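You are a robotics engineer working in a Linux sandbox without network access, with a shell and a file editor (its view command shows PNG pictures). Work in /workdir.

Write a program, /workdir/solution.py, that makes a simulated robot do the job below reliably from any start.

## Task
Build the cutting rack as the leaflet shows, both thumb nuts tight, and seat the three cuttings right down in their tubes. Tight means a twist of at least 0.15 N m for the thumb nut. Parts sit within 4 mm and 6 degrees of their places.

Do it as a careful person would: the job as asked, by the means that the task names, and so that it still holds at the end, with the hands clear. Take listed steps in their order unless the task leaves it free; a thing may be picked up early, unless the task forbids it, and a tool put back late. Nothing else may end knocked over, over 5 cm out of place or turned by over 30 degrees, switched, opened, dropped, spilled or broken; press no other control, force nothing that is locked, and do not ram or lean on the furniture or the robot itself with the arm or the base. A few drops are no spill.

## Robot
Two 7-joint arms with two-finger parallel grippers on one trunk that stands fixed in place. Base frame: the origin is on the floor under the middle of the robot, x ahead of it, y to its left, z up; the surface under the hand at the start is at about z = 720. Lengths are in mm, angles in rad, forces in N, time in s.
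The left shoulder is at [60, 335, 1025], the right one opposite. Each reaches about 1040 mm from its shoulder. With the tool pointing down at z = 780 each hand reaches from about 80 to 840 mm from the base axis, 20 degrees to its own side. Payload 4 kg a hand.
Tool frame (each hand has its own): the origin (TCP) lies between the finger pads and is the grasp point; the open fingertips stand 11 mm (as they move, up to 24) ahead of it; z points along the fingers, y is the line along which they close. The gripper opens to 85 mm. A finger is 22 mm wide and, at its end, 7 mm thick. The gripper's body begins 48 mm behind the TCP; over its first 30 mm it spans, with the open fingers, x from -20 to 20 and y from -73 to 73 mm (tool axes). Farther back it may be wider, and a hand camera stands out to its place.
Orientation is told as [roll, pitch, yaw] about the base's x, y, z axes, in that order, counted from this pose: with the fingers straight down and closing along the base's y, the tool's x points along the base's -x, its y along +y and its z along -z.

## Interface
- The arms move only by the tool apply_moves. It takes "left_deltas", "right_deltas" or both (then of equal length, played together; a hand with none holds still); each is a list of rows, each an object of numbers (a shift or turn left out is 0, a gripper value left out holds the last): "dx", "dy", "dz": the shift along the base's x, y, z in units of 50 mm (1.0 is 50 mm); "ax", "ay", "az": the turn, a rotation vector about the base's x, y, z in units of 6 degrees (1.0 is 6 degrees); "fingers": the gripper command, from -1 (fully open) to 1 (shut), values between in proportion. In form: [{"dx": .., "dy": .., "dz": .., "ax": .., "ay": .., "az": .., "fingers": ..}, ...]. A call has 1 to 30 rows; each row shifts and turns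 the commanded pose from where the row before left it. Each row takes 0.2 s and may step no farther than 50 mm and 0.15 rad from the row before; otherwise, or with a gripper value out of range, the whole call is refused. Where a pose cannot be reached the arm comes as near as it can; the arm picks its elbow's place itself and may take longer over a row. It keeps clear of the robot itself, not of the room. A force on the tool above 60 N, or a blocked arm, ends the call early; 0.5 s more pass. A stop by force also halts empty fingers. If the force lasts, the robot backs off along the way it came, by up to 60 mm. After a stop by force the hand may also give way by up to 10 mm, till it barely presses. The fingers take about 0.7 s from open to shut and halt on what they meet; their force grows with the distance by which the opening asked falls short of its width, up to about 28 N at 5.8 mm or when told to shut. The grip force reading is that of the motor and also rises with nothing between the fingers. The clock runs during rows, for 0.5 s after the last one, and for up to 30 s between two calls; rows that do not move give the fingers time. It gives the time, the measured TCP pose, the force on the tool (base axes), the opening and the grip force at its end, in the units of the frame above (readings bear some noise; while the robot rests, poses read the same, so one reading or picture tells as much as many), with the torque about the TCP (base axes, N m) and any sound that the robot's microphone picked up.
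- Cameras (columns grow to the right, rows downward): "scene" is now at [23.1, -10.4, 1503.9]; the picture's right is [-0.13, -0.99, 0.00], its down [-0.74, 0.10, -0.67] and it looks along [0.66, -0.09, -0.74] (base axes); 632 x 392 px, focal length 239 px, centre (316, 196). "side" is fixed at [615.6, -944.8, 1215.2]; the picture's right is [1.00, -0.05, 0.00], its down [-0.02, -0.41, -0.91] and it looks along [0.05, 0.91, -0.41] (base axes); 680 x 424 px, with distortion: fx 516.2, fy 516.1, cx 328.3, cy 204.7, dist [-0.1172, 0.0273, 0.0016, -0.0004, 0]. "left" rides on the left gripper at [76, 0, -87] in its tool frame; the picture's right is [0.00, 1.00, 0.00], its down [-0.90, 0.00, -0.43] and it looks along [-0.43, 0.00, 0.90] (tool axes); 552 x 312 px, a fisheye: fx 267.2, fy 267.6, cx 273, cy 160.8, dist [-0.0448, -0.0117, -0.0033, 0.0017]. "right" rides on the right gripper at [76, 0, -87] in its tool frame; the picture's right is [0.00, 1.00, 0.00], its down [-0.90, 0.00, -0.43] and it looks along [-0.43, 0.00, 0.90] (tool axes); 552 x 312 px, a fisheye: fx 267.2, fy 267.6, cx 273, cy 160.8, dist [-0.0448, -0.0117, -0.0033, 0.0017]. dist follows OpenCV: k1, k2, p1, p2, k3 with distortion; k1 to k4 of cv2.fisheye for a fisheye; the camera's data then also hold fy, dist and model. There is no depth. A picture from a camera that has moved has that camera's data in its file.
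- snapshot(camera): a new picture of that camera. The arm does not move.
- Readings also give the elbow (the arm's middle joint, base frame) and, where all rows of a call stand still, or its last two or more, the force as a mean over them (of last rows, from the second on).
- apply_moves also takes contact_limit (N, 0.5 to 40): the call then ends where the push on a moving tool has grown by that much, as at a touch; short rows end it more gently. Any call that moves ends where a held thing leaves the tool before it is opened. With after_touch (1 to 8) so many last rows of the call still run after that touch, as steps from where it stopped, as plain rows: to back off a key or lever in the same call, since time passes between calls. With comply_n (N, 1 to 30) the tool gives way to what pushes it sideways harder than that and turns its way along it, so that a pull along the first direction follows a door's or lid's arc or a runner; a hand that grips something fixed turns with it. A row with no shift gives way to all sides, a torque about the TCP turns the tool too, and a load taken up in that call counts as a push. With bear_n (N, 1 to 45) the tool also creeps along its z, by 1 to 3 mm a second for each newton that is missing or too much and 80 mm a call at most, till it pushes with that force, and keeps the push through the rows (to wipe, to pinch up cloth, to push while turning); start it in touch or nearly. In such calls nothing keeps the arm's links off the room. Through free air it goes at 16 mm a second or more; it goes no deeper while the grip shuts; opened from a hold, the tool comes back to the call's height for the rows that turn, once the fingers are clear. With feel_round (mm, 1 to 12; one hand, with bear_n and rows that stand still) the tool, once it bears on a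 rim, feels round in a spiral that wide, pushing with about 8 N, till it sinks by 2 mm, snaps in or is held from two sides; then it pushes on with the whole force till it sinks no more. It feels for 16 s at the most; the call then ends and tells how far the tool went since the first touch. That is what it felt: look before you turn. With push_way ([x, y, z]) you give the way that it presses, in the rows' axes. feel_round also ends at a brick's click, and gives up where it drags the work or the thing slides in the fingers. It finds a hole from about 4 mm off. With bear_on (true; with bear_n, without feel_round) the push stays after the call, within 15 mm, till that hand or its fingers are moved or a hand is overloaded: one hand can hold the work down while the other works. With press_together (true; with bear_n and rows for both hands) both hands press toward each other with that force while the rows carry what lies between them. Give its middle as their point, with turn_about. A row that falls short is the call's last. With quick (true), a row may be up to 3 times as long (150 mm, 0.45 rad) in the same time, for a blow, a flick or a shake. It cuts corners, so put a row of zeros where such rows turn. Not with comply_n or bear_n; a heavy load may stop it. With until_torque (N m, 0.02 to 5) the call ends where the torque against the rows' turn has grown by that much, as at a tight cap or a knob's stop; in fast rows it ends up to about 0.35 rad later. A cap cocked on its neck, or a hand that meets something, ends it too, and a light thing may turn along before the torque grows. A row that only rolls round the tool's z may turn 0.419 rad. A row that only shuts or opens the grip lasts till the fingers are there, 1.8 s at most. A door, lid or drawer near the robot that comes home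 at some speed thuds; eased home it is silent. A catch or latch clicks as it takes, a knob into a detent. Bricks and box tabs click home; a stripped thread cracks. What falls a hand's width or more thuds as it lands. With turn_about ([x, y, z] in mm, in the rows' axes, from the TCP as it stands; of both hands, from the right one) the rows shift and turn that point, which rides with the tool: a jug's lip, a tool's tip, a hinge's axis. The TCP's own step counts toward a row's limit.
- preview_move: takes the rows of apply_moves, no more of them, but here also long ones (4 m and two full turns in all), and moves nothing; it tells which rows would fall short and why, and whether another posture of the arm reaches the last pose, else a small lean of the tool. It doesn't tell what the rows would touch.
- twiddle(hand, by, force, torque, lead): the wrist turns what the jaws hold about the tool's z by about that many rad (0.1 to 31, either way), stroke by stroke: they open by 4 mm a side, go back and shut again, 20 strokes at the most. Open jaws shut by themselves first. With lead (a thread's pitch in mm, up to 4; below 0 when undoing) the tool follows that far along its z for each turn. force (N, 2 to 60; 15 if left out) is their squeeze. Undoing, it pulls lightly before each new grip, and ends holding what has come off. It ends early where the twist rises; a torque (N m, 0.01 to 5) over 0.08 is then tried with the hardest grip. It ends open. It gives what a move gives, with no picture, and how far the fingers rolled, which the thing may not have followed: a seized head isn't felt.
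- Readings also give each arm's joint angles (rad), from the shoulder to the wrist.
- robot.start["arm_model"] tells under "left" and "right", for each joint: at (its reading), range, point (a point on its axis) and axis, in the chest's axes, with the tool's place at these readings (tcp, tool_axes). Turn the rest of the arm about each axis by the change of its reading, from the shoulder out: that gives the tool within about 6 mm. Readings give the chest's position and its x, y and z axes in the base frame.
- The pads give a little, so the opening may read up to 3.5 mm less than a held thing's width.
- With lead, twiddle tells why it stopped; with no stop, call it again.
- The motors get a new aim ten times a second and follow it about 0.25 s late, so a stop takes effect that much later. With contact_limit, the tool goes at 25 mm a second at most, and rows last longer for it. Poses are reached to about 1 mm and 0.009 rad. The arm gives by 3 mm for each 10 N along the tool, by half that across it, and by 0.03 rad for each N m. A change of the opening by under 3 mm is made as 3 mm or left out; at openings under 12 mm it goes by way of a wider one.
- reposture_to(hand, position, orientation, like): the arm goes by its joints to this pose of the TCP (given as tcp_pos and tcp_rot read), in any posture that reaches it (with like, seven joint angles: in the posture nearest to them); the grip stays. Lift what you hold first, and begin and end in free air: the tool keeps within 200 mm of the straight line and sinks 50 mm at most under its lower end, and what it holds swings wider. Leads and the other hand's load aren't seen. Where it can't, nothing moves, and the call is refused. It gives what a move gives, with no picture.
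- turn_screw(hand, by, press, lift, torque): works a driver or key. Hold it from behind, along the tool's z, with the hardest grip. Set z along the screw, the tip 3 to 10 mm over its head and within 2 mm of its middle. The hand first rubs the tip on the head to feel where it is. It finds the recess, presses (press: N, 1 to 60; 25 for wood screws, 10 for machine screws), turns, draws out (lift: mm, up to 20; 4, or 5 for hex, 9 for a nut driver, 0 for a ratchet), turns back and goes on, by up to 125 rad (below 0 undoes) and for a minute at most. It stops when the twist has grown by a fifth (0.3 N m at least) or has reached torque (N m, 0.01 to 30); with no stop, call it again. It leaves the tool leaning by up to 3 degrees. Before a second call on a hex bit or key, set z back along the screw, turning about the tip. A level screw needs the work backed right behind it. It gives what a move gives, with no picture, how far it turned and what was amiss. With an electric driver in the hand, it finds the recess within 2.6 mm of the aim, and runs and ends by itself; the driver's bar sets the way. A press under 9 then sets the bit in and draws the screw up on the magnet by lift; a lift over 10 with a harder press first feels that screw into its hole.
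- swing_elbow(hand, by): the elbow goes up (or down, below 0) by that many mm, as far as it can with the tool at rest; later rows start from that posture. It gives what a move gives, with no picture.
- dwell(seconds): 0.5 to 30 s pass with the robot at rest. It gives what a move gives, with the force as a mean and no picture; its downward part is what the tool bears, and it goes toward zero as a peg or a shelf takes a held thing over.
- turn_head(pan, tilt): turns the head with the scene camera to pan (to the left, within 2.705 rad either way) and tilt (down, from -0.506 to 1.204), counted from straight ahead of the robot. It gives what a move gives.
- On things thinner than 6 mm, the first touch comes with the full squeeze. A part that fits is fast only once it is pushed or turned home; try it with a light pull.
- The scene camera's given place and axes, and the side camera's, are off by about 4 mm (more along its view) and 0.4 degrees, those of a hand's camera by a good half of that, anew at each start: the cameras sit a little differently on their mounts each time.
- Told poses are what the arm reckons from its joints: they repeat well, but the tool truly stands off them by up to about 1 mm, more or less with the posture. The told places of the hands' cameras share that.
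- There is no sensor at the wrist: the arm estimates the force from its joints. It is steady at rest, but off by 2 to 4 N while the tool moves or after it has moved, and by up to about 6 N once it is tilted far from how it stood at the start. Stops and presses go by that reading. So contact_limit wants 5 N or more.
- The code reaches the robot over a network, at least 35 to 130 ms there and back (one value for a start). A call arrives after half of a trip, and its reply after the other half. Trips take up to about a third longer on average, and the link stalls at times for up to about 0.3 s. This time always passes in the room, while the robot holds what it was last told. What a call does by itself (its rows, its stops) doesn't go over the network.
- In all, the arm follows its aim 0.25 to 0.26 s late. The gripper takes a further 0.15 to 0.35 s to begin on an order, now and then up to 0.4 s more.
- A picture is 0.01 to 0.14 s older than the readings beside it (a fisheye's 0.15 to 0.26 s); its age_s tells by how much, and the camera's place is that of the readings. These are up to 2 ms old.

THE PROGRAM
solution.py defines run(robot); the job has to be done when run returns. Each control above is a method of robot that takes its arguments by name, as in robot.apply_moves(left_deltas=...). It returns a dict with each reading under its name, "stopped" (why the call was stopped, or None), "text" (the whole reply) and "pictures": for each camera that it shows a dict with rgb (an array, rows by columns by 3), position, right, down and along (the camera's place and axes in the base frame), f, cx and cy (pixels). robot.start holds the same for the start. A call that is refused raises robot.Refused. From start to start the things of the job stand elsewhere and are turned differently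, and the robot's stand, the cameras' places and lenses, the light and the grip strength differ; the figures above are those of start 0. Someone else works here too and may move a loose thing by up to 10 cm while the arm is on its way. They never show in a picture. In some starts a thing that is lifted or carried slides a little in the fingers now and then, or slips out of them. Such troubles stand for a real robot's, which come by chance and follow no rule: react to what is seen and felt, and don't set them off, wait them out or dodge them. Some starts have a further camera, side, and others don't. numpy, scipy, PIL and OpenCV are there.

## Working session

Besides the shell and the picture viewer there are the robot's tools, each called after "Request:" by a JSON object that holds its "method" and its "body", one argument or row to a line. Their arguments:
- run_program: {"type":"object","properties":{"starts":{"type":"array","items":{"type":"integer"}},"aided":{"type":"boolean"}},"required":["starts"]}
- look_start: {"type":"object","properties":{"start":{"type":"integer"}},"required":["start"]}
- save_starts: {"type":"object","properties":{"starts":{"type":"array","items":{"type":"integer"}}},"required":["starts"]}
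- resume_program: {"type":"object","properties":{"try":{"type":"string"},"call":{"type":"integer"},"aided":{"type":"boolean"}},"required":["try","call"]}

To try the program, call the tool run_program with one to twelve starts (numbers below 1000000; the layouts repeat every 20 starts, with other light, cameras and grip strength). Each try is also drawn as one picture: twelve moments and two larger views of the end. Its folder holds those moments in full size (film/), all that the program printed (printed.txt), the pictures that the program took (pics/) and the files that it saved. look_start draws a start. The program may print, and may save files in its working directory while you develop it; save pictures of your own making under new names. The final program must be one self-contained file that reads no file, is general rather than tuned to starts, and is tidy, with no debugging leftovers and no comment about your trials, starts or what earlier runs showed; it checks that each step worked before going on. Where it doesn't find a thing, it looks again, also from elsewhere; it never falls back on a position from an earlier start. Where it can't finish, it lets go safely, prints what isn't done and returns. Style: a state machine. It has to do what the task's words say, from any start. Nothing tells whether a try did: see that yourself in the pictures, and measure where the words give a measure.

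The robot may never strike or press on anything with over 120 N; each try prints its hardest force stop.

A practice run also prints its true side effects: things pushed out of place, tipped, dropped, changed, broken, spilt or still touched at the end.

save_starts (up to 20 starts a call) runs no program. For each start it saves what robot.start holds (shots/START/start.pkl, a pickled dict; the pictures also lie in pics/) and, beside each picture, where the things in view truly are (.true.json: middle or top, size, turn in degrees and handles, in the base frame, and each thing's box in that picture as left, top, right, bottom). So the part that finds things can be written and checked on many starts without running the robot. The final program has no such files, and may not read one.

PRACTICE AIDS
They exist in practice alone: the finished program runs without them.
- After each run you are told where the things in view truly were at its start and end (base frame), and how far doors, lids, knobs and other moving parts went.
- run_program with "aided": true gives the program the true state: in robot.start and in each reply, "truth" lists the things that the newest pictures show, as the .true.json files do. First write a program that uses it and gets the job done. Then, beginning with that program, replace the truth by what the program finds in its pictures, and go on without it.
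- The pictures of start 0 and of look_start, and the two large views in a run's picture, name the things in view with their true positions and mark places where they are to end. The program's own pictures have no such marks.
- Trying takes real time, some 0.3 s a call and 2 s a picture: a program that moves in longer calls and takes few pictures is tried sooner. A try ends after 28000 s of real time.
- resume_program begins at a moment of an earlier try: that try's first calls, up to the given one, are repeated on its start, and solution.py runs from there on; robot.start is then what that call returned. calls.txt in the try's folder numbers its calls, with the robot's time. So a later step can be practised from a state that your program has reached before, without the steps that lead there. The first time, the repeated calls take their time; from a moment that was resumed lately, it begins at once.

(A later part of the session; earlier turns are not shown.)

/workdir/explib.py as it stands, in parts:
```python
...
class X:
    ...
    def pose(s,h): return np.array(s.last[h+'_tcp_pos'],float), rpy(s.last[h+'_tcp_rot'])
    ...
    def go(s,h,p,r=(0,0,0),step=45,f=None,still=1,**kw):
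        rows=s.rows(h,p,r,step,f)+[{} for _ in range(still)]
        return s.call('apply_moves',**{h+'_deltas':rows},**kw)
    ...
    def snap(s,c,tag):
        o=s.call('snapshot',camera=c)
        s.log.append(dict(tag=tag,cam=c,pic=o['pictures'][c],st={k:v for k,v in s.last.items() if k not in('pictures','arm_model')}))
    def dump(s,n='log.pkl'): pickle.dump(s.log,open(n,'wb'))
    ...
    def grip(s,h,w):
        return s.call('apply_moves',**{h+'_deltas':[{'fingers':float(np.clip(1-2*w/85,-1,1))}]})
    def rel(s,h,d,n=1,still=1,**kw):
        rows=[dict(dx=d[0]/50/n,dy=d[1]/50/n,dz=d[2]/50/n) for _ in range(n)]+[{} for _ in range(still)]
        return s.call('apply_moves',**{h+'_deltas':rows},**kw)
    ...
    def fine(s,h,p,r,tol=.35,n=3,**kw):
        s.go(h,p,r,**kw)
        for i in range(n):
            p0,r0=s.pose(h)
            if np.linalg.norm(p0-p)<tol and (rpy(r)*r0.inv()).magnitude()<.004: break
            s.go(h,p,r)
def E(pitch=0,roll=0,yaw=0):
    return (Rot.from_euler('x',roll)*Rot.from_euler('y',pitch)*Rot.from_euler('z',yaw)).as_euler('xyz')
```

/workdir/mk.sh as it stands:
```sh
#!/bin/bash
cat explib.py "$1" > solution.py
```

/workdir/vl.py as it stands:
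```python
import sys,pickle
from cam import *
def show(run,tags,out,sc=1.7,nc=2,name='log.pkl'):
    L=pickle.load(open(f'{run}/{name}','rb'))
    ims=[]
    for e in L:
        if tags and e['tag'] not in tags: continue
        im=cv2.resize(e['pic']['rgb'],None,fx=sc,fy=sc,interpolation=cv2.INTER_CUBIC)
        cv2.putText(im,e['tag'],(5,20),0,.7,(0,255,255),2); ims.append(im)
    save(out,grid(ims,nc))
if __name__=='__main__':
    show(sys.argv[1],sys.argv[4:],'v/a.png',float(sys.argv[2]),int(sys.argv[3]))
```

```bash
cd /workdir; cat runs/015_start0/printed.txt | cut -c1-420; python3 vl.py runs/015_start0 1.0 3
```

```text
 t 153.3 right [605.4, 224.2, 844.4] [0.007, -0.246, 0.0] F [2.0, -0.9, -0.7] T [0.18, 0.28, 0.03] w 42.8 0.0 stop 
    | right hand out of reach, approached as far as the arm can: row 6 (row 6: joint 4 at its end (1 is at the shoulder); short by 12.0 mm and 0.0 rad)
 t 165.2 right [605.7, 232.7, 759.1] [-0.003, 0.248, -2.348] F [0.8, 0.4, -1.1] T [0.02, 0.03, -0.12] w 42.8 0.1 stop 
[605.71661919 232.64578438 759.47534167]
grip t 167.2 right [605.7, 232.7, 759.2] [-0.003, 0.248, -2.348] F [1.0, 0.3, -1.1] T [0.01, 0.05, -0.14] w 23.2 27.9 stop 
    TRUE thumb nut [608.0, 235.0, 740.0] -90.0 1 [732.0, 747.0]
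    TRUE thumb nut [717.0, 14.0, 833.0] -90.0 0 [826.0, 841.0]
 t 177.2 right [715.6, -166.9, 862.0] [-0.002, 0.246, -2.337] F [-0.1, -0.2, -0.9] T [0.0, -0.04, 0.08] w 23.2 27.5 stop 
    TRUE rack upright [717.0, 14.0, 783.0] -90.0 0 [738.0, 829.0]
    TRUE rack upright [718.0, -166.0, 783.0] -90.0 0 [738.0, 829.0]
    TRUE thumb nut [718.0, -165.0, 842.0] -89.0 1 [835.0, 850.0]
    TRUE thumb nut [717.0, 14.0, 833.0] -90.0 0 [826.0, 841.0]
touch t 179.6 right [715.7, -167.9, 853.4] [0.0, 0.246, -2.337] F [-0.3, -0.5, -0.4] T [-0.08, -0.11, -0.19] w 23.2 27.8 stop stopped in row 8 (right hand): the force on the tool changed
    TRUE thumb nut [718.0, -166.0, 834.0] -89.0 0 [826.0, 841.0]
    TRUE thumb nut [717.0, 15.0, 833.0] -91.0 0 [826.0, 841.0]
    TRUE thumb nut [718.0, -165.0, 833.0] -89.0 0 [826.0, 841.0]
    TRUE thumb nut [717.0, 15.0, 833.0] -91.0 0 [826.0, 841.0]
[{'name': 'thumb nut', 'centre': [718.0, -165.0, 833.0], 'size': [24.0, 24.0, 15.0], 'yaw': -89.0, 'tilt': 0, 'foot_top_z': [826.0, 841.0]}, {'name': 'thumb nut', 'centre': [717.0, 15.0, 833.0], 'size': [24.0, 24.0, 15.0], 'yaw': -91.0, 'tilt': 0, 'foot_top_z': [826.0, 841.0]}]
 t 192.0 right [717.6, -165.3, 851.3] [-0.005, -0.003, -1.497] F [0.7, 0.7, 0.0] T [-0.19, -0.01, -0.04] w 34.4 0.1 stop 
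[0.101, 1.131, -0.527, 0.674, 0.48, 1.421, 1.218]
tw t 255.9 right [715.9, -164.6, 850.5] [-0.002, 0.005, 0.586] F [0.8, -0.6, 0.1] T [-0.03, -0.04, -0.25] w 35.6 0.0 stop 
    | fingers rolled: 16.755
    | strokes: 6
    TRUE thumb nut [718.0, -166.0, 831.0] 32.0 0 [823.0, 838.0]
    TRUE thumb nut [717.0, 15.0, 833.0] -91.0 0 [826.0, 841.0]
tw t 327.7 right [716.8, -165.2, 849.2] [-0.004, -0.005, 0.41] F [-0.2, 0.1, -0.2] T [0.02, -0.17, -0.03] w 36.0 0.1 stop 
    | fingers rolled: 15.882
    | strokes: 6
    TRUE thumb nut [717.0, -166.0, 828.0] -157.0 0 [821.0, 836.0]
    TRUE thumb nut [717.0, 15.0, 833.0] -91.0 0 [826.0, 841.0]
tw t 368.2 right [716.7, -165.3, 849.3] [-0.01, 0.005, 1.373] F [0.8, -0.1, 0.3] T [0.07, 0.07, -0.2] w 36.4 0.1 stop the twist at the wrist rose to the torque asked for
    | fingers rolled: 5.166
    | strokes: 4
    | stopped: the twist at the wrist rose to the torque asked for
    TRUE thumb nut [717.0, -166.0, 827.0] -113.0 0 [820.0, 835.0]
    TRUE thumb nut [718.0, 14.0, 833.0] -91.0 0 [826.0, 841.0]
tw t 380.3 right [717.0, -165.4, 849.4] [-0.01, 0.007, 1.276] F [0.5, -0.6, -0.1] T [-0.02, 0.07, -0.16] w 35.6 0.0 stop the twist at the wrist rose to the torque asked for
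    | fingers rolled: 0.035
    | strokes: 2
    | stopped: the twist at the wrist rose to the torque asked for
    TRUE thumb nut [717.0, -166.0, 827.0] -117.0 0 [820.0, 835.0]
    TRUE thumb nut [718.0, 14.0, 833.0] -91.0 0 [826.0, 841.0]
```

View /workdir/v/a.png

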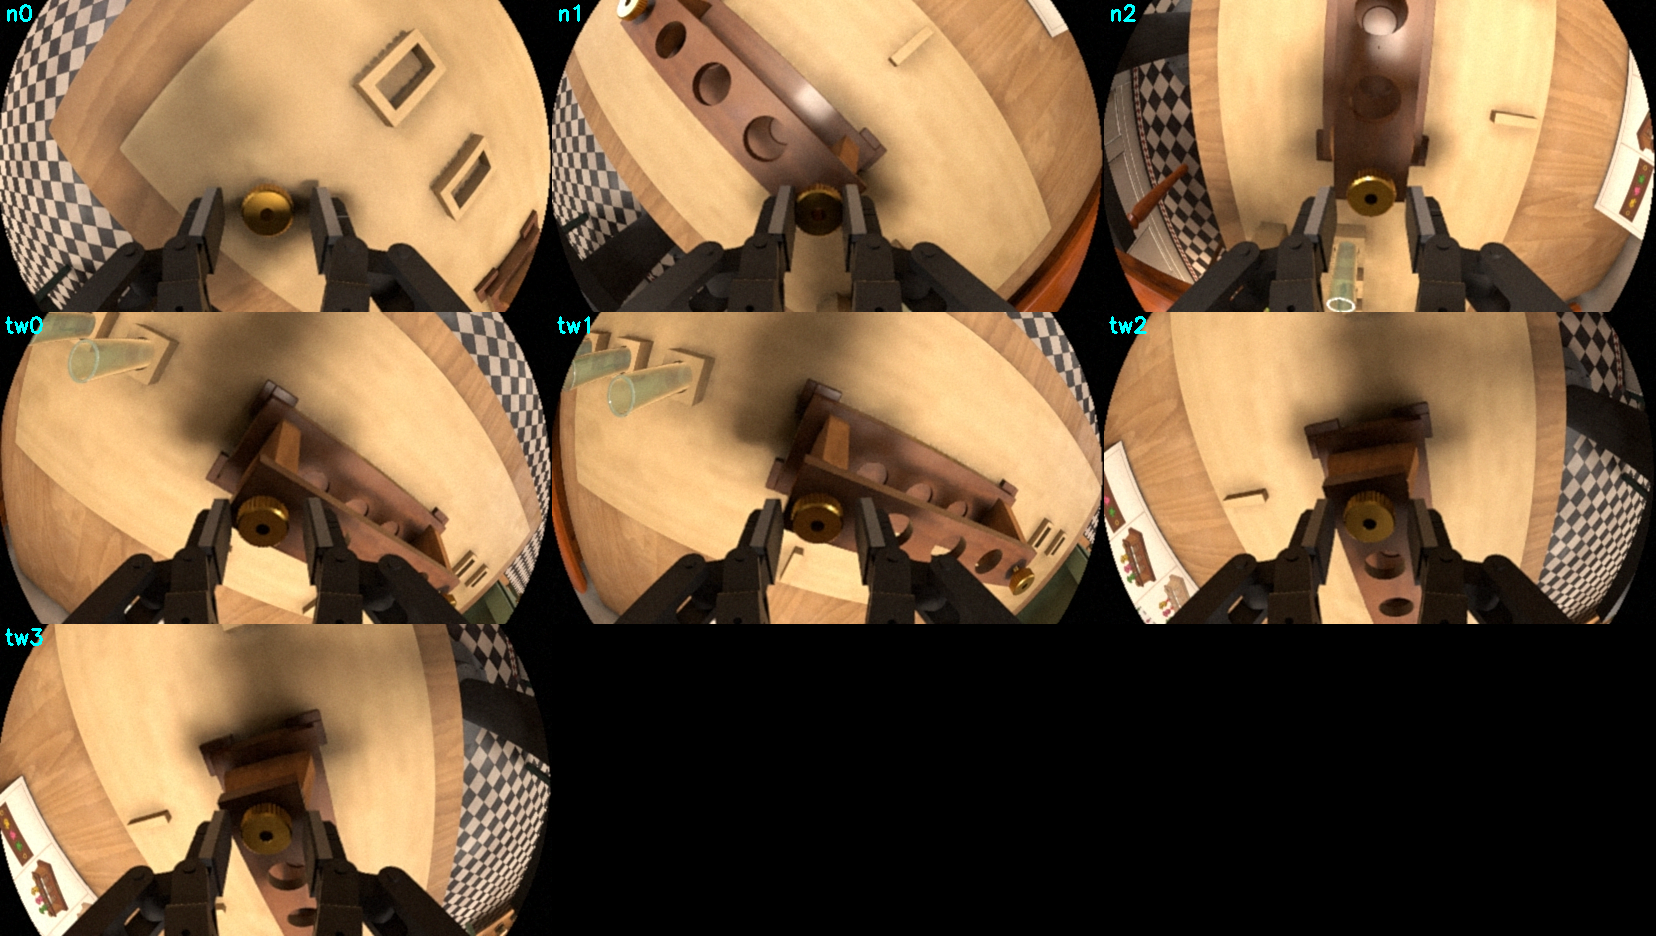

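```bash
cd /workdir; cat > e14.py <<'EOF'
def run(robot):
    x=X(robot); known={}
    def T(n):
        return [t for t in x.last['truth'] if n in t['name']]
    def near(n,p):
        c=T(n)
        return min(c,key=lambda t:np.linalg.norm(np.array(t['centre'][:2])-p[:2])) if c else None
    def P(tag,h,n,p):
        t=near(n,np.array(p,float)); q=x.pose(h)[0]
        print(f"{x.last['time']:.0f}",tag,'w',x.last[h+'_gripper_width'],None if t is None else (t['centre'],np.round(np.array(t['centre'])-q,1).tolist(),t['yaw'],t['tilt']),(x.last.get('stopped') or '')[:70])
        return t
    def job(tag,h,n,p0,r,off,w,lift,p1,hover,back,z0=None,wopen=None):
        """p0: where it stood; off: TCP from the part's middle"""
        off=np.array(off,float); p0=np.array(p0,float); back=np.array(back,float)
        for k in range(3):
            x.go(h,p0+off+back+[0,0,40],r,f=1-2*w/85); x.snap(h,f'{tag}_{k}far'); t=P(tag+' far',h,n,p0)
            if t is None or t['tilt']>20: return False
            p0=np.array(t['centre'],float)
            x.go(h,p0+off+back,r); x.snap(h,f'{tag}_{k}near'); t=P(tag+' near',h,n,p0)
            if np.linalg.norm(p0-t['centre'])>3: p0=np.array(t['centre'],float); continue
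            x.fine(h,p0+off,r,n=1,step=20); t=P(tag+' at',h,n,p0)
            if np.linalg.norm(p0-t['centre'])>3: x.rel(h,back,2); p0=np.array(t['centre'],float); continue
            x.grip(h,0); P(tag+' grip',h,n,p0)
            x.rel(h,[0,0,lift],4); x.snap(h,f'{tag}_{k}lift'); t=P(tag+' lift',h,n,p0)
            if x.last[h+'_gripper_width']<5 or x.last[h+'_grip_force']<10 or t['centre'][2]<p0[2]+lift/2: p0=np.array(t['centre'],float); continue
            q=np.array(p1)+off
            x.go(h,[q[0],q[1],max(q[2]+hover,x.pose(h)[0][2])],r)
            x.fine(h,q+[0,0,hover],r,n=1); x.snap(h,f'{tag}_{k}hover'); t=P(tag+' hover',h,n,p1)
            if x.last[h+'_gripper_width']<5 or t is None or t['centre'][2]<p1[2]+hover/2:
                if t is None: return False
                p0=np.array(t['centre'],float); continue
            d=np.array(p1)-t['centre']; d[2]=0
            if np.linalg.norm(d)>1.5: x.rel(h,d)
            x.rel(h,[0,0,-hover-6],min(28,int(hover/2.5)),0,contact_limit=8); P(tag+' touch',h,n,p1)
            x.grip(h,wopen or w); x.rel(h,back,2); x.snap(h,f'{tag}_{k}done'); t=P(tag+' done',h,n,p1)
            return t is not None and abs(t['centre'][2]-p1[2])<3
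        return False
    x.go('right',[560,-330,1010]); x.go('left',[560,200,1010]); x.snap('right','ovR'); x.snap('left','ovL'); x.snap('scene','ovS')
    x.go('right',[480,-420,1010])
    ok=True
    for k,(y0,y1) in enumerate(((160,-165),(235,15))):
        ok&=job(f'up{k}','left','upright',[703,y0,777],E(-.55),[-6,0,18],42,62,[718,y1,783],22,[-22,0,45])
        x.rel('left',[0,0,40])
    x.go('left',[500,350,980])
    x.go('right',[700,-200,920],E(-.3,0,-1.5708))
    if ok: ok&=job('rail','right','rail',[848,-75,749],E(-.31,0,-1.5708),[-5.3,-24.3,14.5],55,105,[718,-75,815],24,[-15,0,48])
    x.go('right',[650,-300,950],(0,0,0))
    job('nut0','left','nut',[608,160,739],E(-.1,-.04),[-1.5,.5,21],42,115,[718,15,833] if ok else [640,30,739],12,[0,0,40],wopen=34)
    x.go('left',[500,350,980])
    x.go('right',[560,50,930],E(-.2,0,-1.2))
    az=.8; R=Rot.from_euler('z',az)*Rot.from_euler('y',-.25)*Rot.from_euler('z',-np.pi)
    job('nut1','right','nut',[608,235,739],R.as_euler('xyz'),[-2.3,-2.4,20.5],42,115,[718,-165,833] if ok else [640,-130,739],12,[-7,-7,40],wopen=34)
    x.go('right',[650,-250,950],E(-.3,0,-1.2))
    if ok:
        for k,(y0,y1) in enumerate(((-290,-29),(-359,-75),(-428,-121))):
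            ok&=job(f'tube{k}','right','rooting',[698,y0,778],E(-.3),[-5,0,56],38,105,[718,y1,793],84,[-12,0,38],wopen=36)
            x.rel('right',[0,0,30])
    if ok:
        h='right'
        x.go(h,[640,-300,950],E(-.3,0,-1.5)); x.go(h,[640,-300,930],E(-.8,0,-3.1415))
        for n,c,y1 in (('ivy',[612,-363,779],-29),('nerve',[613,-432,775],-75),('peper',[615,-296,780],-121)):
            c=np.array(c,float); a=np.array([613,{'ivy':-364,'nerve':-433,'peper':-295}[n],779.])
            off=a+[-17,0,16]-c
            x.go(h,[590,c[1],880],E(-1.4,0,-3.1415))
            job(n,h,n,c,E(-1.4,0,-3.1415),off,39,110,np.array([718,y1,839])+c-a,57,[-42,0,10],wopen=36)
            x.go(h,[620,-200,900],E(-1.4,0,-3.1415))
    x.dump()
EOF
./mk.sh e14.py
```

```text
(no output)
```

Request:
{"method": "run_program", "body": {
  "starts": [1,2,3,4],
  "aided": true
}}

```text
start 1: the program ran to its end; ended at 258 s after 210 calls; force stops 0; side effects: none; picture: runs/016_start1/film.png
truly, at the start (base frame, mm): rack upright middle [703.0, 235.0, 777.0], turned -90.0 degrees; rack upright middle [703.0, 160.0, 777.0], turned -90.0 degrees; tube rail middle [848.0, -75.0, 749.0], turned -90.0 degrees; rooting tube middle [698.0, -290.0, 778.0], turned -90.0 degrees; rooting tube middle [698.0, -359.0, 778.0], turned -90.0 degrees; rooting tube middle [698.0, -428.0, 778.0], turned -90.0 degrees; ivy cutting middle [612.0, -363.0, 779.0], turned -90.0 degrees; nerve plant cutting middle [613.0, -432.0, 775.0], turned -90.0 degrees; peperomia cutting middle [615.0, -296.0, 780.0], turned -90.0 degrees; thumb nut middle [608.0, 235.0, 739.0], turned -90.0 degrees; thumb nut middle [608.0, 160.0, 739.0], turned -90.0 degrees; cutting rack base middle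 [718.0, -75.0, 742.0], turned -90.0 degrees; cutting rack board middle [728.0, -75.0, 749.0], turned -90.0 degrees
truly, at the end (base frame, mm): rack upright middle [718.0, 14.0, 783.0], turned -90.0 degrees; rack upright middle [718.0, -166.0, 783.0], turned -90.0 degrees; tube rail middle [718.0, -75.0, 815.0], turned -90.0 degrees; rooting tube middle [718.0, -30.0, 793.0], turned -90.0 degrees; rooting tube middle [718.0, -75.0, 793.0], turned -90.0 degrees; rooting tube middle [718.0, -122.0, 793.0], turned -89.0 degrees; ivy cutting middle [717.0, -27.0, 839.0], turned -94.0 degrees; nerve plant cutting middle [718.0, -75.0, 835.0], turned -96.0 degrees; peperomia cutting middle [767.0, -116.0, 755.0], turned -77.0 degrees; thumb nut middle [730.0, -102.0, 832.0], turned 121.0 degrees; thumb nut middle [718.0, 14.0, 833.0], turned -92.0 degrees; cutting rack base middle [718.0, -76.0, 742.0], turned -90.0 degrees; cutting rack board middle [728.0, -75.0, 749.0], turned -90.0 degrees
, -428.0, 778.0], [5.2, 0.0, -55.9], -90.0, 0) 
163 tube2 lift w 24.0 ([698.0, -428.0, 883.0], [5.0, -0.2, -55.8], -90.0, 0) 
168 tube2 hover w 24.0 ([718.0, -121.0, 878.0], [5.3, -0.1, -55.3], -90.0, 0) 
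174 tube2 touch w 24.0 ([719.0, -120.0, 808.0], [5.4, 0.7, -55.5], -90.0, 0) stopped in row 25 (right hand): the force on the tool changed by as mu
176 tube2 done w 36.0 ([718.0, -122.0, 793.0], [17.1, -1.2, -108.7], -90.0, 0) 
192 ivy far w 38.8 ([612.0, -363.0, 779.0], [33.7, -1.6, -95.5], -90.0, 0) 
193 ivy near w 38.8 ([612.0, -363.0, 779.0], [58.2, 1.5, -25.8], -90.0, 0) 
196 ivy at w 38.8 ([612.0, -363.0, 779.0], [15.6, 1.4, -16.5], -90.0, 0) 
197 ivy grip w 25.6 ([612.0, -362.0, 780.0], [15.6, 2.3, -15.5], -93.0, 3) 
198 ivy lift w 25.2 ([612.0, -362.0, 890.0], [15.9, 2.2, -14.9], -93.0, 3) 
203 ivy hover w 25.2 ([717.0, -27.0, 897.0], [15.5, 2.1, -14.9], -93.0, 3) 
208 ivy touch w 25.2 ([717.0, -27.0, 839.0], [15.8, 2.3, -15.5], -93.0, 3) stopped in row 22 (right hand): the force on the tool changed by as mu
210 ivy done w 36.4 ([717.0, -27.0, 839.0], [57.9, 1.5, -24.6], -94.0, 0) 
216 nerve far w 39.6 ([613.0, -432.0, 775.0], [59.0, 1.0, -69.6], -90.0, 0) 
218 nerve near w 39.6 ([613.0, -432.0, 775.0], [59.8, 1.7, -30.1], -90.0, 0) 
220 nerve at w 39.6 ([613.0, -432.0, 775.0], [17.4, 2.0, -20.1], -90.0, 0) 
221 nerve grip w 25.2 ([612.0, -432.0, 777.0], [16.3, 1.1, -18.2], -96.0, 4) 
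223 nerve lift w 25.2 ([612.0, -432.0, 887.0], [16.4, 1.0, -18.5], -96.0, 4) 
228 nerve hover w 25.2 ([718.0, -74.0, 894.0], [16.9, 1.1, -18.5], -96.0, 4) 
233 nerve touch w 25.2 ([718.0, -74.0, 836.0], [16.5, 1.0, -18.5], -96.0, 4) stopped in row 22 (right hand): the force on the tool changed by as mu
235 nerve done w 36.4 ([718.0, -75.0, 835.0], [59.4, 0.5, -28.8], -96.0, 0) 
241 peper far w 39.6 ([615.0, -296.0, 780.0], [44.9, -1.5, -88.7], -90.0, 0) 
242 peper near w 39.6 ([615.0, -296.0, 780.0], [56.7, -3.5, -38.5], -90.0, 0) 
244 peper at w 39.6 ([615.0, -295.0, 780.0], [19.1, -0.4, -15.2], -82.0, 0) 
246 peper grip w 24.8 ([616.0, -294.0, 784.0], [20.2, 0.5, -11.1], -76.0, 8) 
247 peper lift w 24.8 ([616.0, -294.0, 894.0], [20.4, -0.3, -11.0], -76.0, 8) 
251 peper hover w 24.8 ([722.0, -120.0, 901.0], [20.3, 0.3, -10.7], -76.0, 8) 
254 peper touch w 24.8 ([720.0, -123.0, 885.0], [20.5, -0.1, -11.2], -76.0, 8) stopped in row 9 (right hand): the force on the tool changed by as muc
257 peper done w 36.4 ([767.0, -116.0, 755.0], [109.6, 6.5, -151.0], -77.0, 119)

start 2: the program ran to its end; ended at 274 s after 213 calls; force stops 0; side effects: none; picture: runs/016_start2/film.png
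truly, at the start (base frame, mm): rack upright middle [703.0, 235.0, 777.0], turned -90.0 degrees; rack upright middle [703.0, 160.0, 777.0], turned -90.0 degrees; tube rail middle [848.0, -75.0, 749.0], turned -90.0 degrees; rooting tube middle [698.0, -290.0, 778.0], turned -90.0 degrees; rooting tube middle [698.0, -359.0, 778.0], turned -90.0 degrees; rooting tube middle [698.0, -428.0, 778.0], turned -90.0 degrees; ivy cutting middle [612.0, -363.0, 779.0], turned -90.0 degrees; nerve plant cutting middle [613.0, -432.0, 775.0], turned -90.0 degrees; peperomia cutting middle [615.0, -296.0, 780.0], turned -90.0 degrees; thumb nut middle [608.0, 235.0, 739.0], turned -90.0 degrees; thumb nut middle [608.0, 160.0, 739.0], turned -90.0 degrees; cutting rack base middle [718.0, -75.0, 742.0], turned -90.0 degrees; cutting rack board middle [728.0, -75.0, 749.0], turned -90.0 degrees
truly, at the end (base frame, mm): rack upright middle [719.0, 14.0, 783.0], turned -90.0 degrees; rack upright middle [718.0, -166.0, 783.0], turned -90.0 degrees; tube rail middle [718.0, -75.0, 815.0], turned -90.0 degrees; rooting tube middle [718.0, -29.0, 793.0], turned -90.0 degrees; rooting tube middle [717.0, -76.0, 793.0], turned -97.0 degrees; rooting tube middle [718.0, -121.0, 793.0], turned -90.0 degrees; ivy cutting middle [718.0, -28.0, 839.0], turned -93.0 degrees; nerve plant cutting middle [718.0, -75.0, 835.0], turned -92.0 degrees; peperomia cutting middle [719.0, -122.0, 840.0], turned -113.0 degrees; thumb nut middle [810.0, -141.0, 739.0], turned 17.0 degrees; thumb nut middle [719.0, 14.0, 833.0], turned -90.0 degrees; cutting rack base middle [718.0, -76.0, 742.0], turned -90.0 degrees; cutting rack board middle [728.0, -75.0, 749.0], turned -90.0 degrees
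.0, 778.0], [5.4, 0.7, -55.8], -90.0, 0) 
173 tube2 grip w 24.0 ([698.0, -429.0, 778.0], [5.4, -0.3, -56.0], -90.0, 0) 
174 tube2 lift w 24.0 ([698.0, -429.0, 883.0], [5.4, -0.4, -56.2], -90.0, 1) 
179 tube2 hover w 24.0 ([718.0, -120.0, 876.0], [4.8, 0.5, -56.1], -90.0, 1) 
185 tube2 touch w 24.0 ([719.0, -121.0, 793.0], [5.2, 0.1, -56.2], -90.0, 1) stopped in row 28 (right hand): the force on the tool changed by as mu
188 tube2 done w 36.0 ([718.0, -121.0, 793.0], [16.9, -0.3, -93.9], -90.0, 0) 
203 ivy far w 38.8 ([612.0, -363.0, 779.0], [31.3, -0.6, -91.0], -90.0, 0) 
204 ivy near w 38.8 ([612.0, -363.0, 779.0], [57.7, 1.1, -26.1], -90.0, 0) 
207 ivy at w 38.8 ([612.0, -363.0, 779.0], [16.9, 0.7, -15.8], -90.0, 0) 
208 ivy grip w 25.2 ([612.0, -362.0, 779.0], [16.5, 1.9, -16.1], -93.0, 2) 
210 ivy lift w 25.2 ([612.0, -362.0, 890.0], [17.2, 1.2, -15.4], -93.0, 2) 
214 ivy hover w 25.2 ([718.0, -28.0, 896.0], [17.1, 1.4, -16.0], -93.0, 2) 
220 ivy touch w 25.2 ([718.0, -28.0, 839.0], [16.6, 1.6, -15.3], -93.0, 2) stopped in row 22 (right hand): the force on the tool changed by as mu
222 ivy done w 36.8 ([718.0, -28.0, 839.0], [59.2, 1.3, -25.6], -93.0, 0) 
228 nerve far w 39.6 ([613.0, -432.0, 775.0], [59.9, 0.6, -70.3], -90.0, 0) 
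230 nerve near w 39.6 ([613.0, -432.0, 775.0], [59.1, 2.5, -30.1], -90.0, 0) 
232 nerve at w 39.6 ([613.0, -432.0, 775.0], [16.8, 0.0, -19.3], -90.0, 0) 
233 nerve grip w 25.2 ([613.0, -432.0, 777.0], [16.8, 0.1, -17.2], -92.0, 3) 
235 nerve lift w 25.2 ([612.0, -431.0, 887.0], [16.6, 0.4, -17.8], -92.0, 3) 
240 nerve hover w 25.2 ([717.0, -74.0, 894.0], [16.3, 0.3, -17.9], -92.0, 3) 
245 nerve touch w 25.2 ([719.0, -74.0, 836.0], [17.3, 0.1, -16.8], -92.0, 2) 
248 nerve done w 36.4 ([718.0, -75.0, 835.0], [59.1, -1.2, -23.5], -92.0, 0) 
254 peper far w 39.6 ([615.0, -296.0, 780.0], [44.5, -1.7, -90.9], -90.0, 0) 
255 peper near w 39.6 ([615.0, -296.0, 780.0], [58.0, -5.4, -35.4], -90.0, 0) 
258 peper at w 39.6 ([615.0, -295.0, 780.0], [19.3, 0.1, -15.1], -89.0, 0) 
259 peper grip w 25.2 ([616.0, -296.0, 783.0], [20.3, -0.9, -12.1], -99.0, 7) 
261 peper lift w 25.2 ([616.0, -296.0, 892.0], [20.2, -1.5, -12.5], -99.0, 7) 
265 peper hover w 25.2 ([720.0, -122.0, 900.0], [20.1, -0.9, -12.3], -99.0, 7) 
270 peper touch w 25.2 ([722.0, -122.0, 841.0], [20.7, -0.8, -11.9], -99.0, 6) stopped in row 22 (right hand): the force on the tool changed by as mu
272 peper done w 36.0 ([719.0, -122.0, 840.0], [60.4, -1.7, -22.5], -113.0, 0)

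start 3: the program ran to its end; ended at 265 s after 220 calls; force stops 0; side effects: none; picture: runs/016_start3/film.png
truly, at the start (base frame, mm): rack upright middle [703.0, 235.0, 777.0], turned -90.0 degrees; rack upright middle [703.0, 160.0, 777.0], turned -90.0 degrees; tube rail middle [848.0, -75.0, 749.0], turned -90.0 degrees; rooting tube middle [698.0, -290.0, 778.0], turned -90.0 degrees; rooting tube middle [698.0, -359.0, 778.0], turned -90.0 degrees; rooting tube middle [698.0, -428.0, 778.0], turned -90.0 degrees; ivy cutting middle [612.0, -363.0, 779.0], turned -90.0 degrees; nerve plant cutting middle [613.0, -432.0, 775.0], turned -90.0 degrees; peperomia cutting middle [615.0, -296.0, 780.0], turned -90.0 degrees; thumb nut middle [608.0, 235.0, 739.0], turned -90.0 degrees; thumb nut middle [608.0, 160.0, 739.0], turned -90.0 degrees; cutting rack base middle [718.0, -75.0, 742.0], turned -90.0 degrees; cutting rack board middle [728.0, -75.0, 749.0], turned -90.0 degrees
truly, at the end (base frame, mm): rack upright middle [718.0, 15.0, 783.0], turned -90.0 degrees; rack upright middle [719.0, -164.0, 783.0], turned -90.0 degrees; tube rail middle [718.0, -75.0, 815.0], turned -90.0 degrees; rooting tube middle [718.0, -120.0, 793.0], turned -77.0 degrees; rooting tube middle [857.0, -118.0, 744.0], turned -77.0 degrees; rooting tube middle [591.0, -112.0, 744.0], turned -150.0 degrees; ivy cutting middle [715.0, -27.0, 817.0], turned -99.0 degrees; nerve plant cutting middle [718.0, -75.0, 794.0], turned -99.0 degrees; peperomia cutting middle [720.0, -121.0, 840.0], turned -93.0 degrees; thumb nut middle [719.0, -164.0, 833.0], turned -127.0 degrees; thumb nut middle [608.0, 156.0, 743.0], turned -73.0 degrees; cutting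 rack base middle [718.0, -74.0, 742.0], turned -90.0 degrees; cutting rack board middle [728.0, -75.0, 749.0], turned -90.0 degrees
93.0], [17.2, -0.5, -133.8], -77.0, 0) 
170 tube2 near w 38.0 ([718.0, -29.0, 793.0], [17.2, 0.4, -93.7], -77.0, 0) 
173 tube2 at w 38.0 ([718.0, -29.0, 793.0], [5.4, 0.1, -55.6], -77.0, 0) 
174 tube2 grip w 23.2 ([718.0, -29.0, 793.0], [5.5, 0.1, -55.9], -77.0, 0) 
175 tube2 lift w 23.2 ([718.0, -29.0, 898.0], [5.4, -0.1, -56.2], -77.0, 0) 
179 tube2 hover w 23.2 ([719.0, -121.0, 877.0], [5.5, 0.3, -55.9], -77.0, 1) 
185 tube2 touch w 23.2 ([718.0, -121.0, 793.0], [4.5, 0.1, -56.0], -77.0, 1) stopped in row 28 (right hand): the force on the tool changed by as mu
188 tube2 done w 36.5 ([718.0, -120.0, 793.0], [16.5, 0.6, -93.1], -77.0, 0) 
201 ivy far w 39.2 ([612.0, -363.0, 779.0], [41.8, 0.8, -81.4], -90.0, 0) 
202 ivy near w 39.2 ([612.0, -363.0, 779.0], [58.9, 0.7, -25.6], -90.0, 0) 
204 ivy at w 39.2 ([612.0, -363.0, 779.0], [16.2, 1.0, -15.3], -90.0, 0) 
205 ivy grip w 25.2 ([612.0, -362.0, 779.0], [16.2, 1.9, -15.2], -91.0, 2) 
207 ivy lift w 25.2 ([612.0, -362.0, 890.0], [16.3, 2.1, -15.0], -91.0, 2) 
211 ivy hover w 25.2 ([718.0, -27.0, 897.0], [16.6, 2.0, -15.1], -91.0, 2) 
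216 ivy touch w 25.2 ([717.0, -27.0, 833.0], [16.3, 2.7, -15.1], -91.0, 2) 
219 ivy done w 36.5 ([715.0, -27.0, 817.0], [55.6, 1.9, -41.1], -99.0, 25) 
224 nerve far w 39.5 ([613.0, -432.0, 775.0], [59.0, 0.8, -70.3], -90.0, 0) 
225 nerve near w 39.5 ([613.0, -432.0, 775.0], [58.7, 1.4, -30.1], -90.0, 0) 
227 nerve at w 39.5 ([613.0, -432.0, 775.0], [17.5, 0.9, -19.5], -90.0, 0) 
228 nerve grip w 25.2 ([613.0, -432.0, 776.0], [17.5, 1.0, -18.4], -96.0, 3) 
230 nerve lift w 25.2 ([612.0, -432.0, 886.0], [16.7, 0.6, -18.7], -96.0, 3) 
234 nerve hover w 25.2 ([719.0, -74.0, 893.0], [16.9, 0.6, -18.6], -96.0, 3) 
240 nerve touch w 25.2 ([718.0, -74.0, 829.0], [16.9, 0.4, -18.3], -96.0, 3) 
242 nerve done w 36.5 ([718.0, -75.0, 794.0], [59.0, -0.6, -63.8], -99.0, 1) 
246 peper far w 39.5 ([615.0, -296.0, 780.0], [46.8, -0.3, -78.0], -90.0, 0) 
247 peper near w 39.5 ([615.0, -296.0, 780.0], [61.4, -1.6, -25.2], -90.0, 0) 
249 peper at w 39.5 ([615.0, -295.0, 780.0], [19.5, -0.6, -14.6], -88.0, 0) 
251 peper grip w 25.2 ([616.0, -295.0, 785.0], [20.6, -0.6, -9.6], -96.0, 6) 
252 peper lift w 24.8 ([615.0, -295.0, 895.0], [20.0, -0.9, -9.8], -96.0, 6) 
256 peper hover w 24.8 ([721.0, -122.0, 902.0], [19.9, -0.6, -9.8], -96.0, 6) 
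261 peper touch w 24.8 ([722.0, -121.0, 843.0], [20.0, -0.2, -9.6], -96.0, 5) 
264 peper done w 36.5 ([720.0, -121.0, 840.0], [61.0, 0.2, -17.8], -93.0, 0)

start 4: the program ran to its end; ended at 110 s after 119 calls; force stops 0; side effects: none; picture: runs/016_start4/film.png
truly, at the start (base frame, mm): rack upright middle [703.0, 235.0, 777.0], turned -90.0 degrees; rack upright middle [703.0, 160.0, 777.0], turned -90.0 degrees; tube rail middle [848.0, -75.0, 749.0], turned -90.0 degrees; rooting tube middle [698.0, -290.0, 778.0], turned -90.0 degrees; rooting tube middle [698.0, -359.0, 778.0], turned -90.0 degrees; rooting tube middle [698.0, -428.0, 778.0], turned -90.0 degrees; ivy cutting middle [612.0, -363.0, 779.0], turned -90.0 degrees; nerve plant cutting middle [613.0, -432.0, 775.0], turned -90.0 degrees; peperomia cutting middle [615.0, -296.0, 780.0], turned -90.0 degrees; thumb nut middle [608.0, 235.0, 739.0], turned -90.0 degrees; thumb nut middle [608.0, 160.0, 739.0], turned -90.0 degrees; cutting rack base middle [718.0, -75.0, 742.0], turned -90.0 degrees; cutting rack board middle [728.0, -75.0, 749.0], turned -90.0 degrees
truly, at the end (base frame, mm): rack upright middle [718.0, 15.0, 783.0], turned -90.0 degrees; rack upright middle [718.0, -166.0, 783.0], turned -90.0 degrees; tube rail middle [848.0, -75.0, 749.0], turned -90.0 degrees; rooting tube middle [698.0, -290.0, 778.0], turned -90.0 degrees; rooting tube middle [698.0, -359.0, 778.0], turned -90.0 degrees; rooting tube middle [698.0, -428.0, 778.0], turned -90.0 degrees; ivy cutting middle [612.0, -363.0, 779.0], turned -90.0 degrees; nerve plant cutting middle [613.0, -432.0, 775.0], turned -90.0 degrees; peperomia cutting middle [615.0, -296.0,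 780.0], turned -90.0 degrees; thumb nut middle [608.0, 235.0, 739.0], turned -90.0 degrees; thumb nut middle [640.0, 29.0, 739.0], turned -90.0 degrees; cutting rack base middle [718.0, -75.0, 742.0], turned -90.0 degrees; cutting rack board middle [728.0, -75.0, 749.0], turned -90.0 degrees
 -75.0, 749.0], [252.9, 227.4, -227.0], -90.0, 0) 
58 rail at w 54.9 ([848.0, -75.0, 749.0], [252.3, 224.2, -225.9], -90.0, 0) 
59 rail grip w 0.0 ([848.0, -75.0, 749.0], [252.3, 224.1, -225.9], -90.0, 0) 
60 rail lift w 0.0 ([848.0, -75.0, 749.0], [254.3, 224.9, -243.5], -90.0, 0) 
61 rail far w 55.5 ([848.0, -75.0, 749.0], [254.1, 223.5, -242.6], -90.0, 0) 
62 rail near w 55.5 ([848.0, -75.0, 749.0], [253.8, 222.4, -241.5], -90.0, 0) 
64 rail at w 55.5 ([848.0, -75.0, 749.0], [254.5, 220.3, -240.6], -90.0, 0) 
66 rail grip w 0.0 ([848.0, -75.0, 749.0], [254.5, 220.3, -240.5], -90.0, 0) 
66 rail lift w 0.0 ([848.0, -75.0, 749.0], [256.2, 222.4, -257.4], -90.0, 0) 
70 nut0 far w 41.5 ([608.0, 160.0, 739.0], [1.7, -0.7, -100.2], -90.0, 0) 
71 nut0 near w 41.5 ([608.0, 160.0, 739.0], [1.0, -0.7, -61.5], -90.0, 0) 
74 nut0 at w 41.5 ([608.0, 160.0, 739.0], [1.3, -1.1, -21.0], -90.0, 0) 
75 nut0 grip w 23.9 ([608.0, 160.0, 740.0], [1.6, -0.9, -19.6], -90.0, 0) 
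77 nut0 lift w 23.9 ([608.0, 160.0, 855.0], [1.7, -1.1, -20.4], -90.0, 0) 
81 nut0 hover w 23.9 ([640.0, 29.0, 753.0], [1.2, -0.8, -19.8], -90.0, 0) 
83 nut0 touch w 23.9 ([640.0, 28.0, 740.0], [1.5, -1.1, -19.6], -90.0, 0) stopped in row 4 (left hand): the force on the tool changed by as much
85 nut0 done w 34.1 ([640.0, 29.0, 739.0], [1.7, -1.2, -60.5], -90.0, 0) 
91 nut1 far w 41.5 ([608.0, 235.0, 739.0], [-7.2, 408.9, -203.2], -90.0, 0) 
92 nut1 near w 41.5 ([608.0, 235.0, 739.0], [-6.2, 408.8, -202.2], -90.0, 0) 
94 nut1 at w 41.5 ([608.0, 235.0, 739.0], [-5.4, 407.7, -202.5], -90.0, 0) 
96 nut1 grip w 0.0 ([608.0, 235.0, 739.0], [-5.8, 407.9, -202.2], -90.0, 0) 
96 nut1 lift w 0.0 ([608.0, 235.0, 739.0], [-4.3, 409.3, -221.2], -90.0, 0) 
98 nut1 far w 42.5 ([608.0, 235.0, 739.0], [-3.7, 408.7, -219.9], -90.0, 0) 
99 nut1 near w 42.5 ([608.0, 235.0, 739.0], [-2.7, 408.4, -219.9], -90.0, 0) 
100 nut1 at w 42.5 ([608.0, 235.0, 739.0], [-2.9, 407.7, -218.9], -90.0, 0) 
102 nut1 grip w 0.0 ([608.0, 235.0, 739.0], [-2.9, 407.7, -219.0], -90.0, 0) 
103 nut1 lift w 0.0 ([608.0, 235.0, 739.0], [-0.7, 408.8, -237.8], -90.0, 0) 
104 nut1 far w 41.5 ([608.0, 235.0, 739.0], [-0.2, 408.6, -236.4], -90.0, 0) 
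105 nut1 near w 41.5 ([608.0, 235.0, 739.0], [0.8, 408.2, -235.5], -90.0, 0) 
106 nut1 at w 41.5 ([608.0, 235.0, 739.0], [1.6, 407.2, -234.4], -90.0, 0) 
108 nut1 grip w 0.0 ([608.0, 235.0, 739.0], [1.6, 407.1, -234.4], -90.0, 0) 
109 nut1 lift w 0.0 ([608.0, 235.0, 739.0], [3.1, 409.0, -253.0], -90.0, 0)
```

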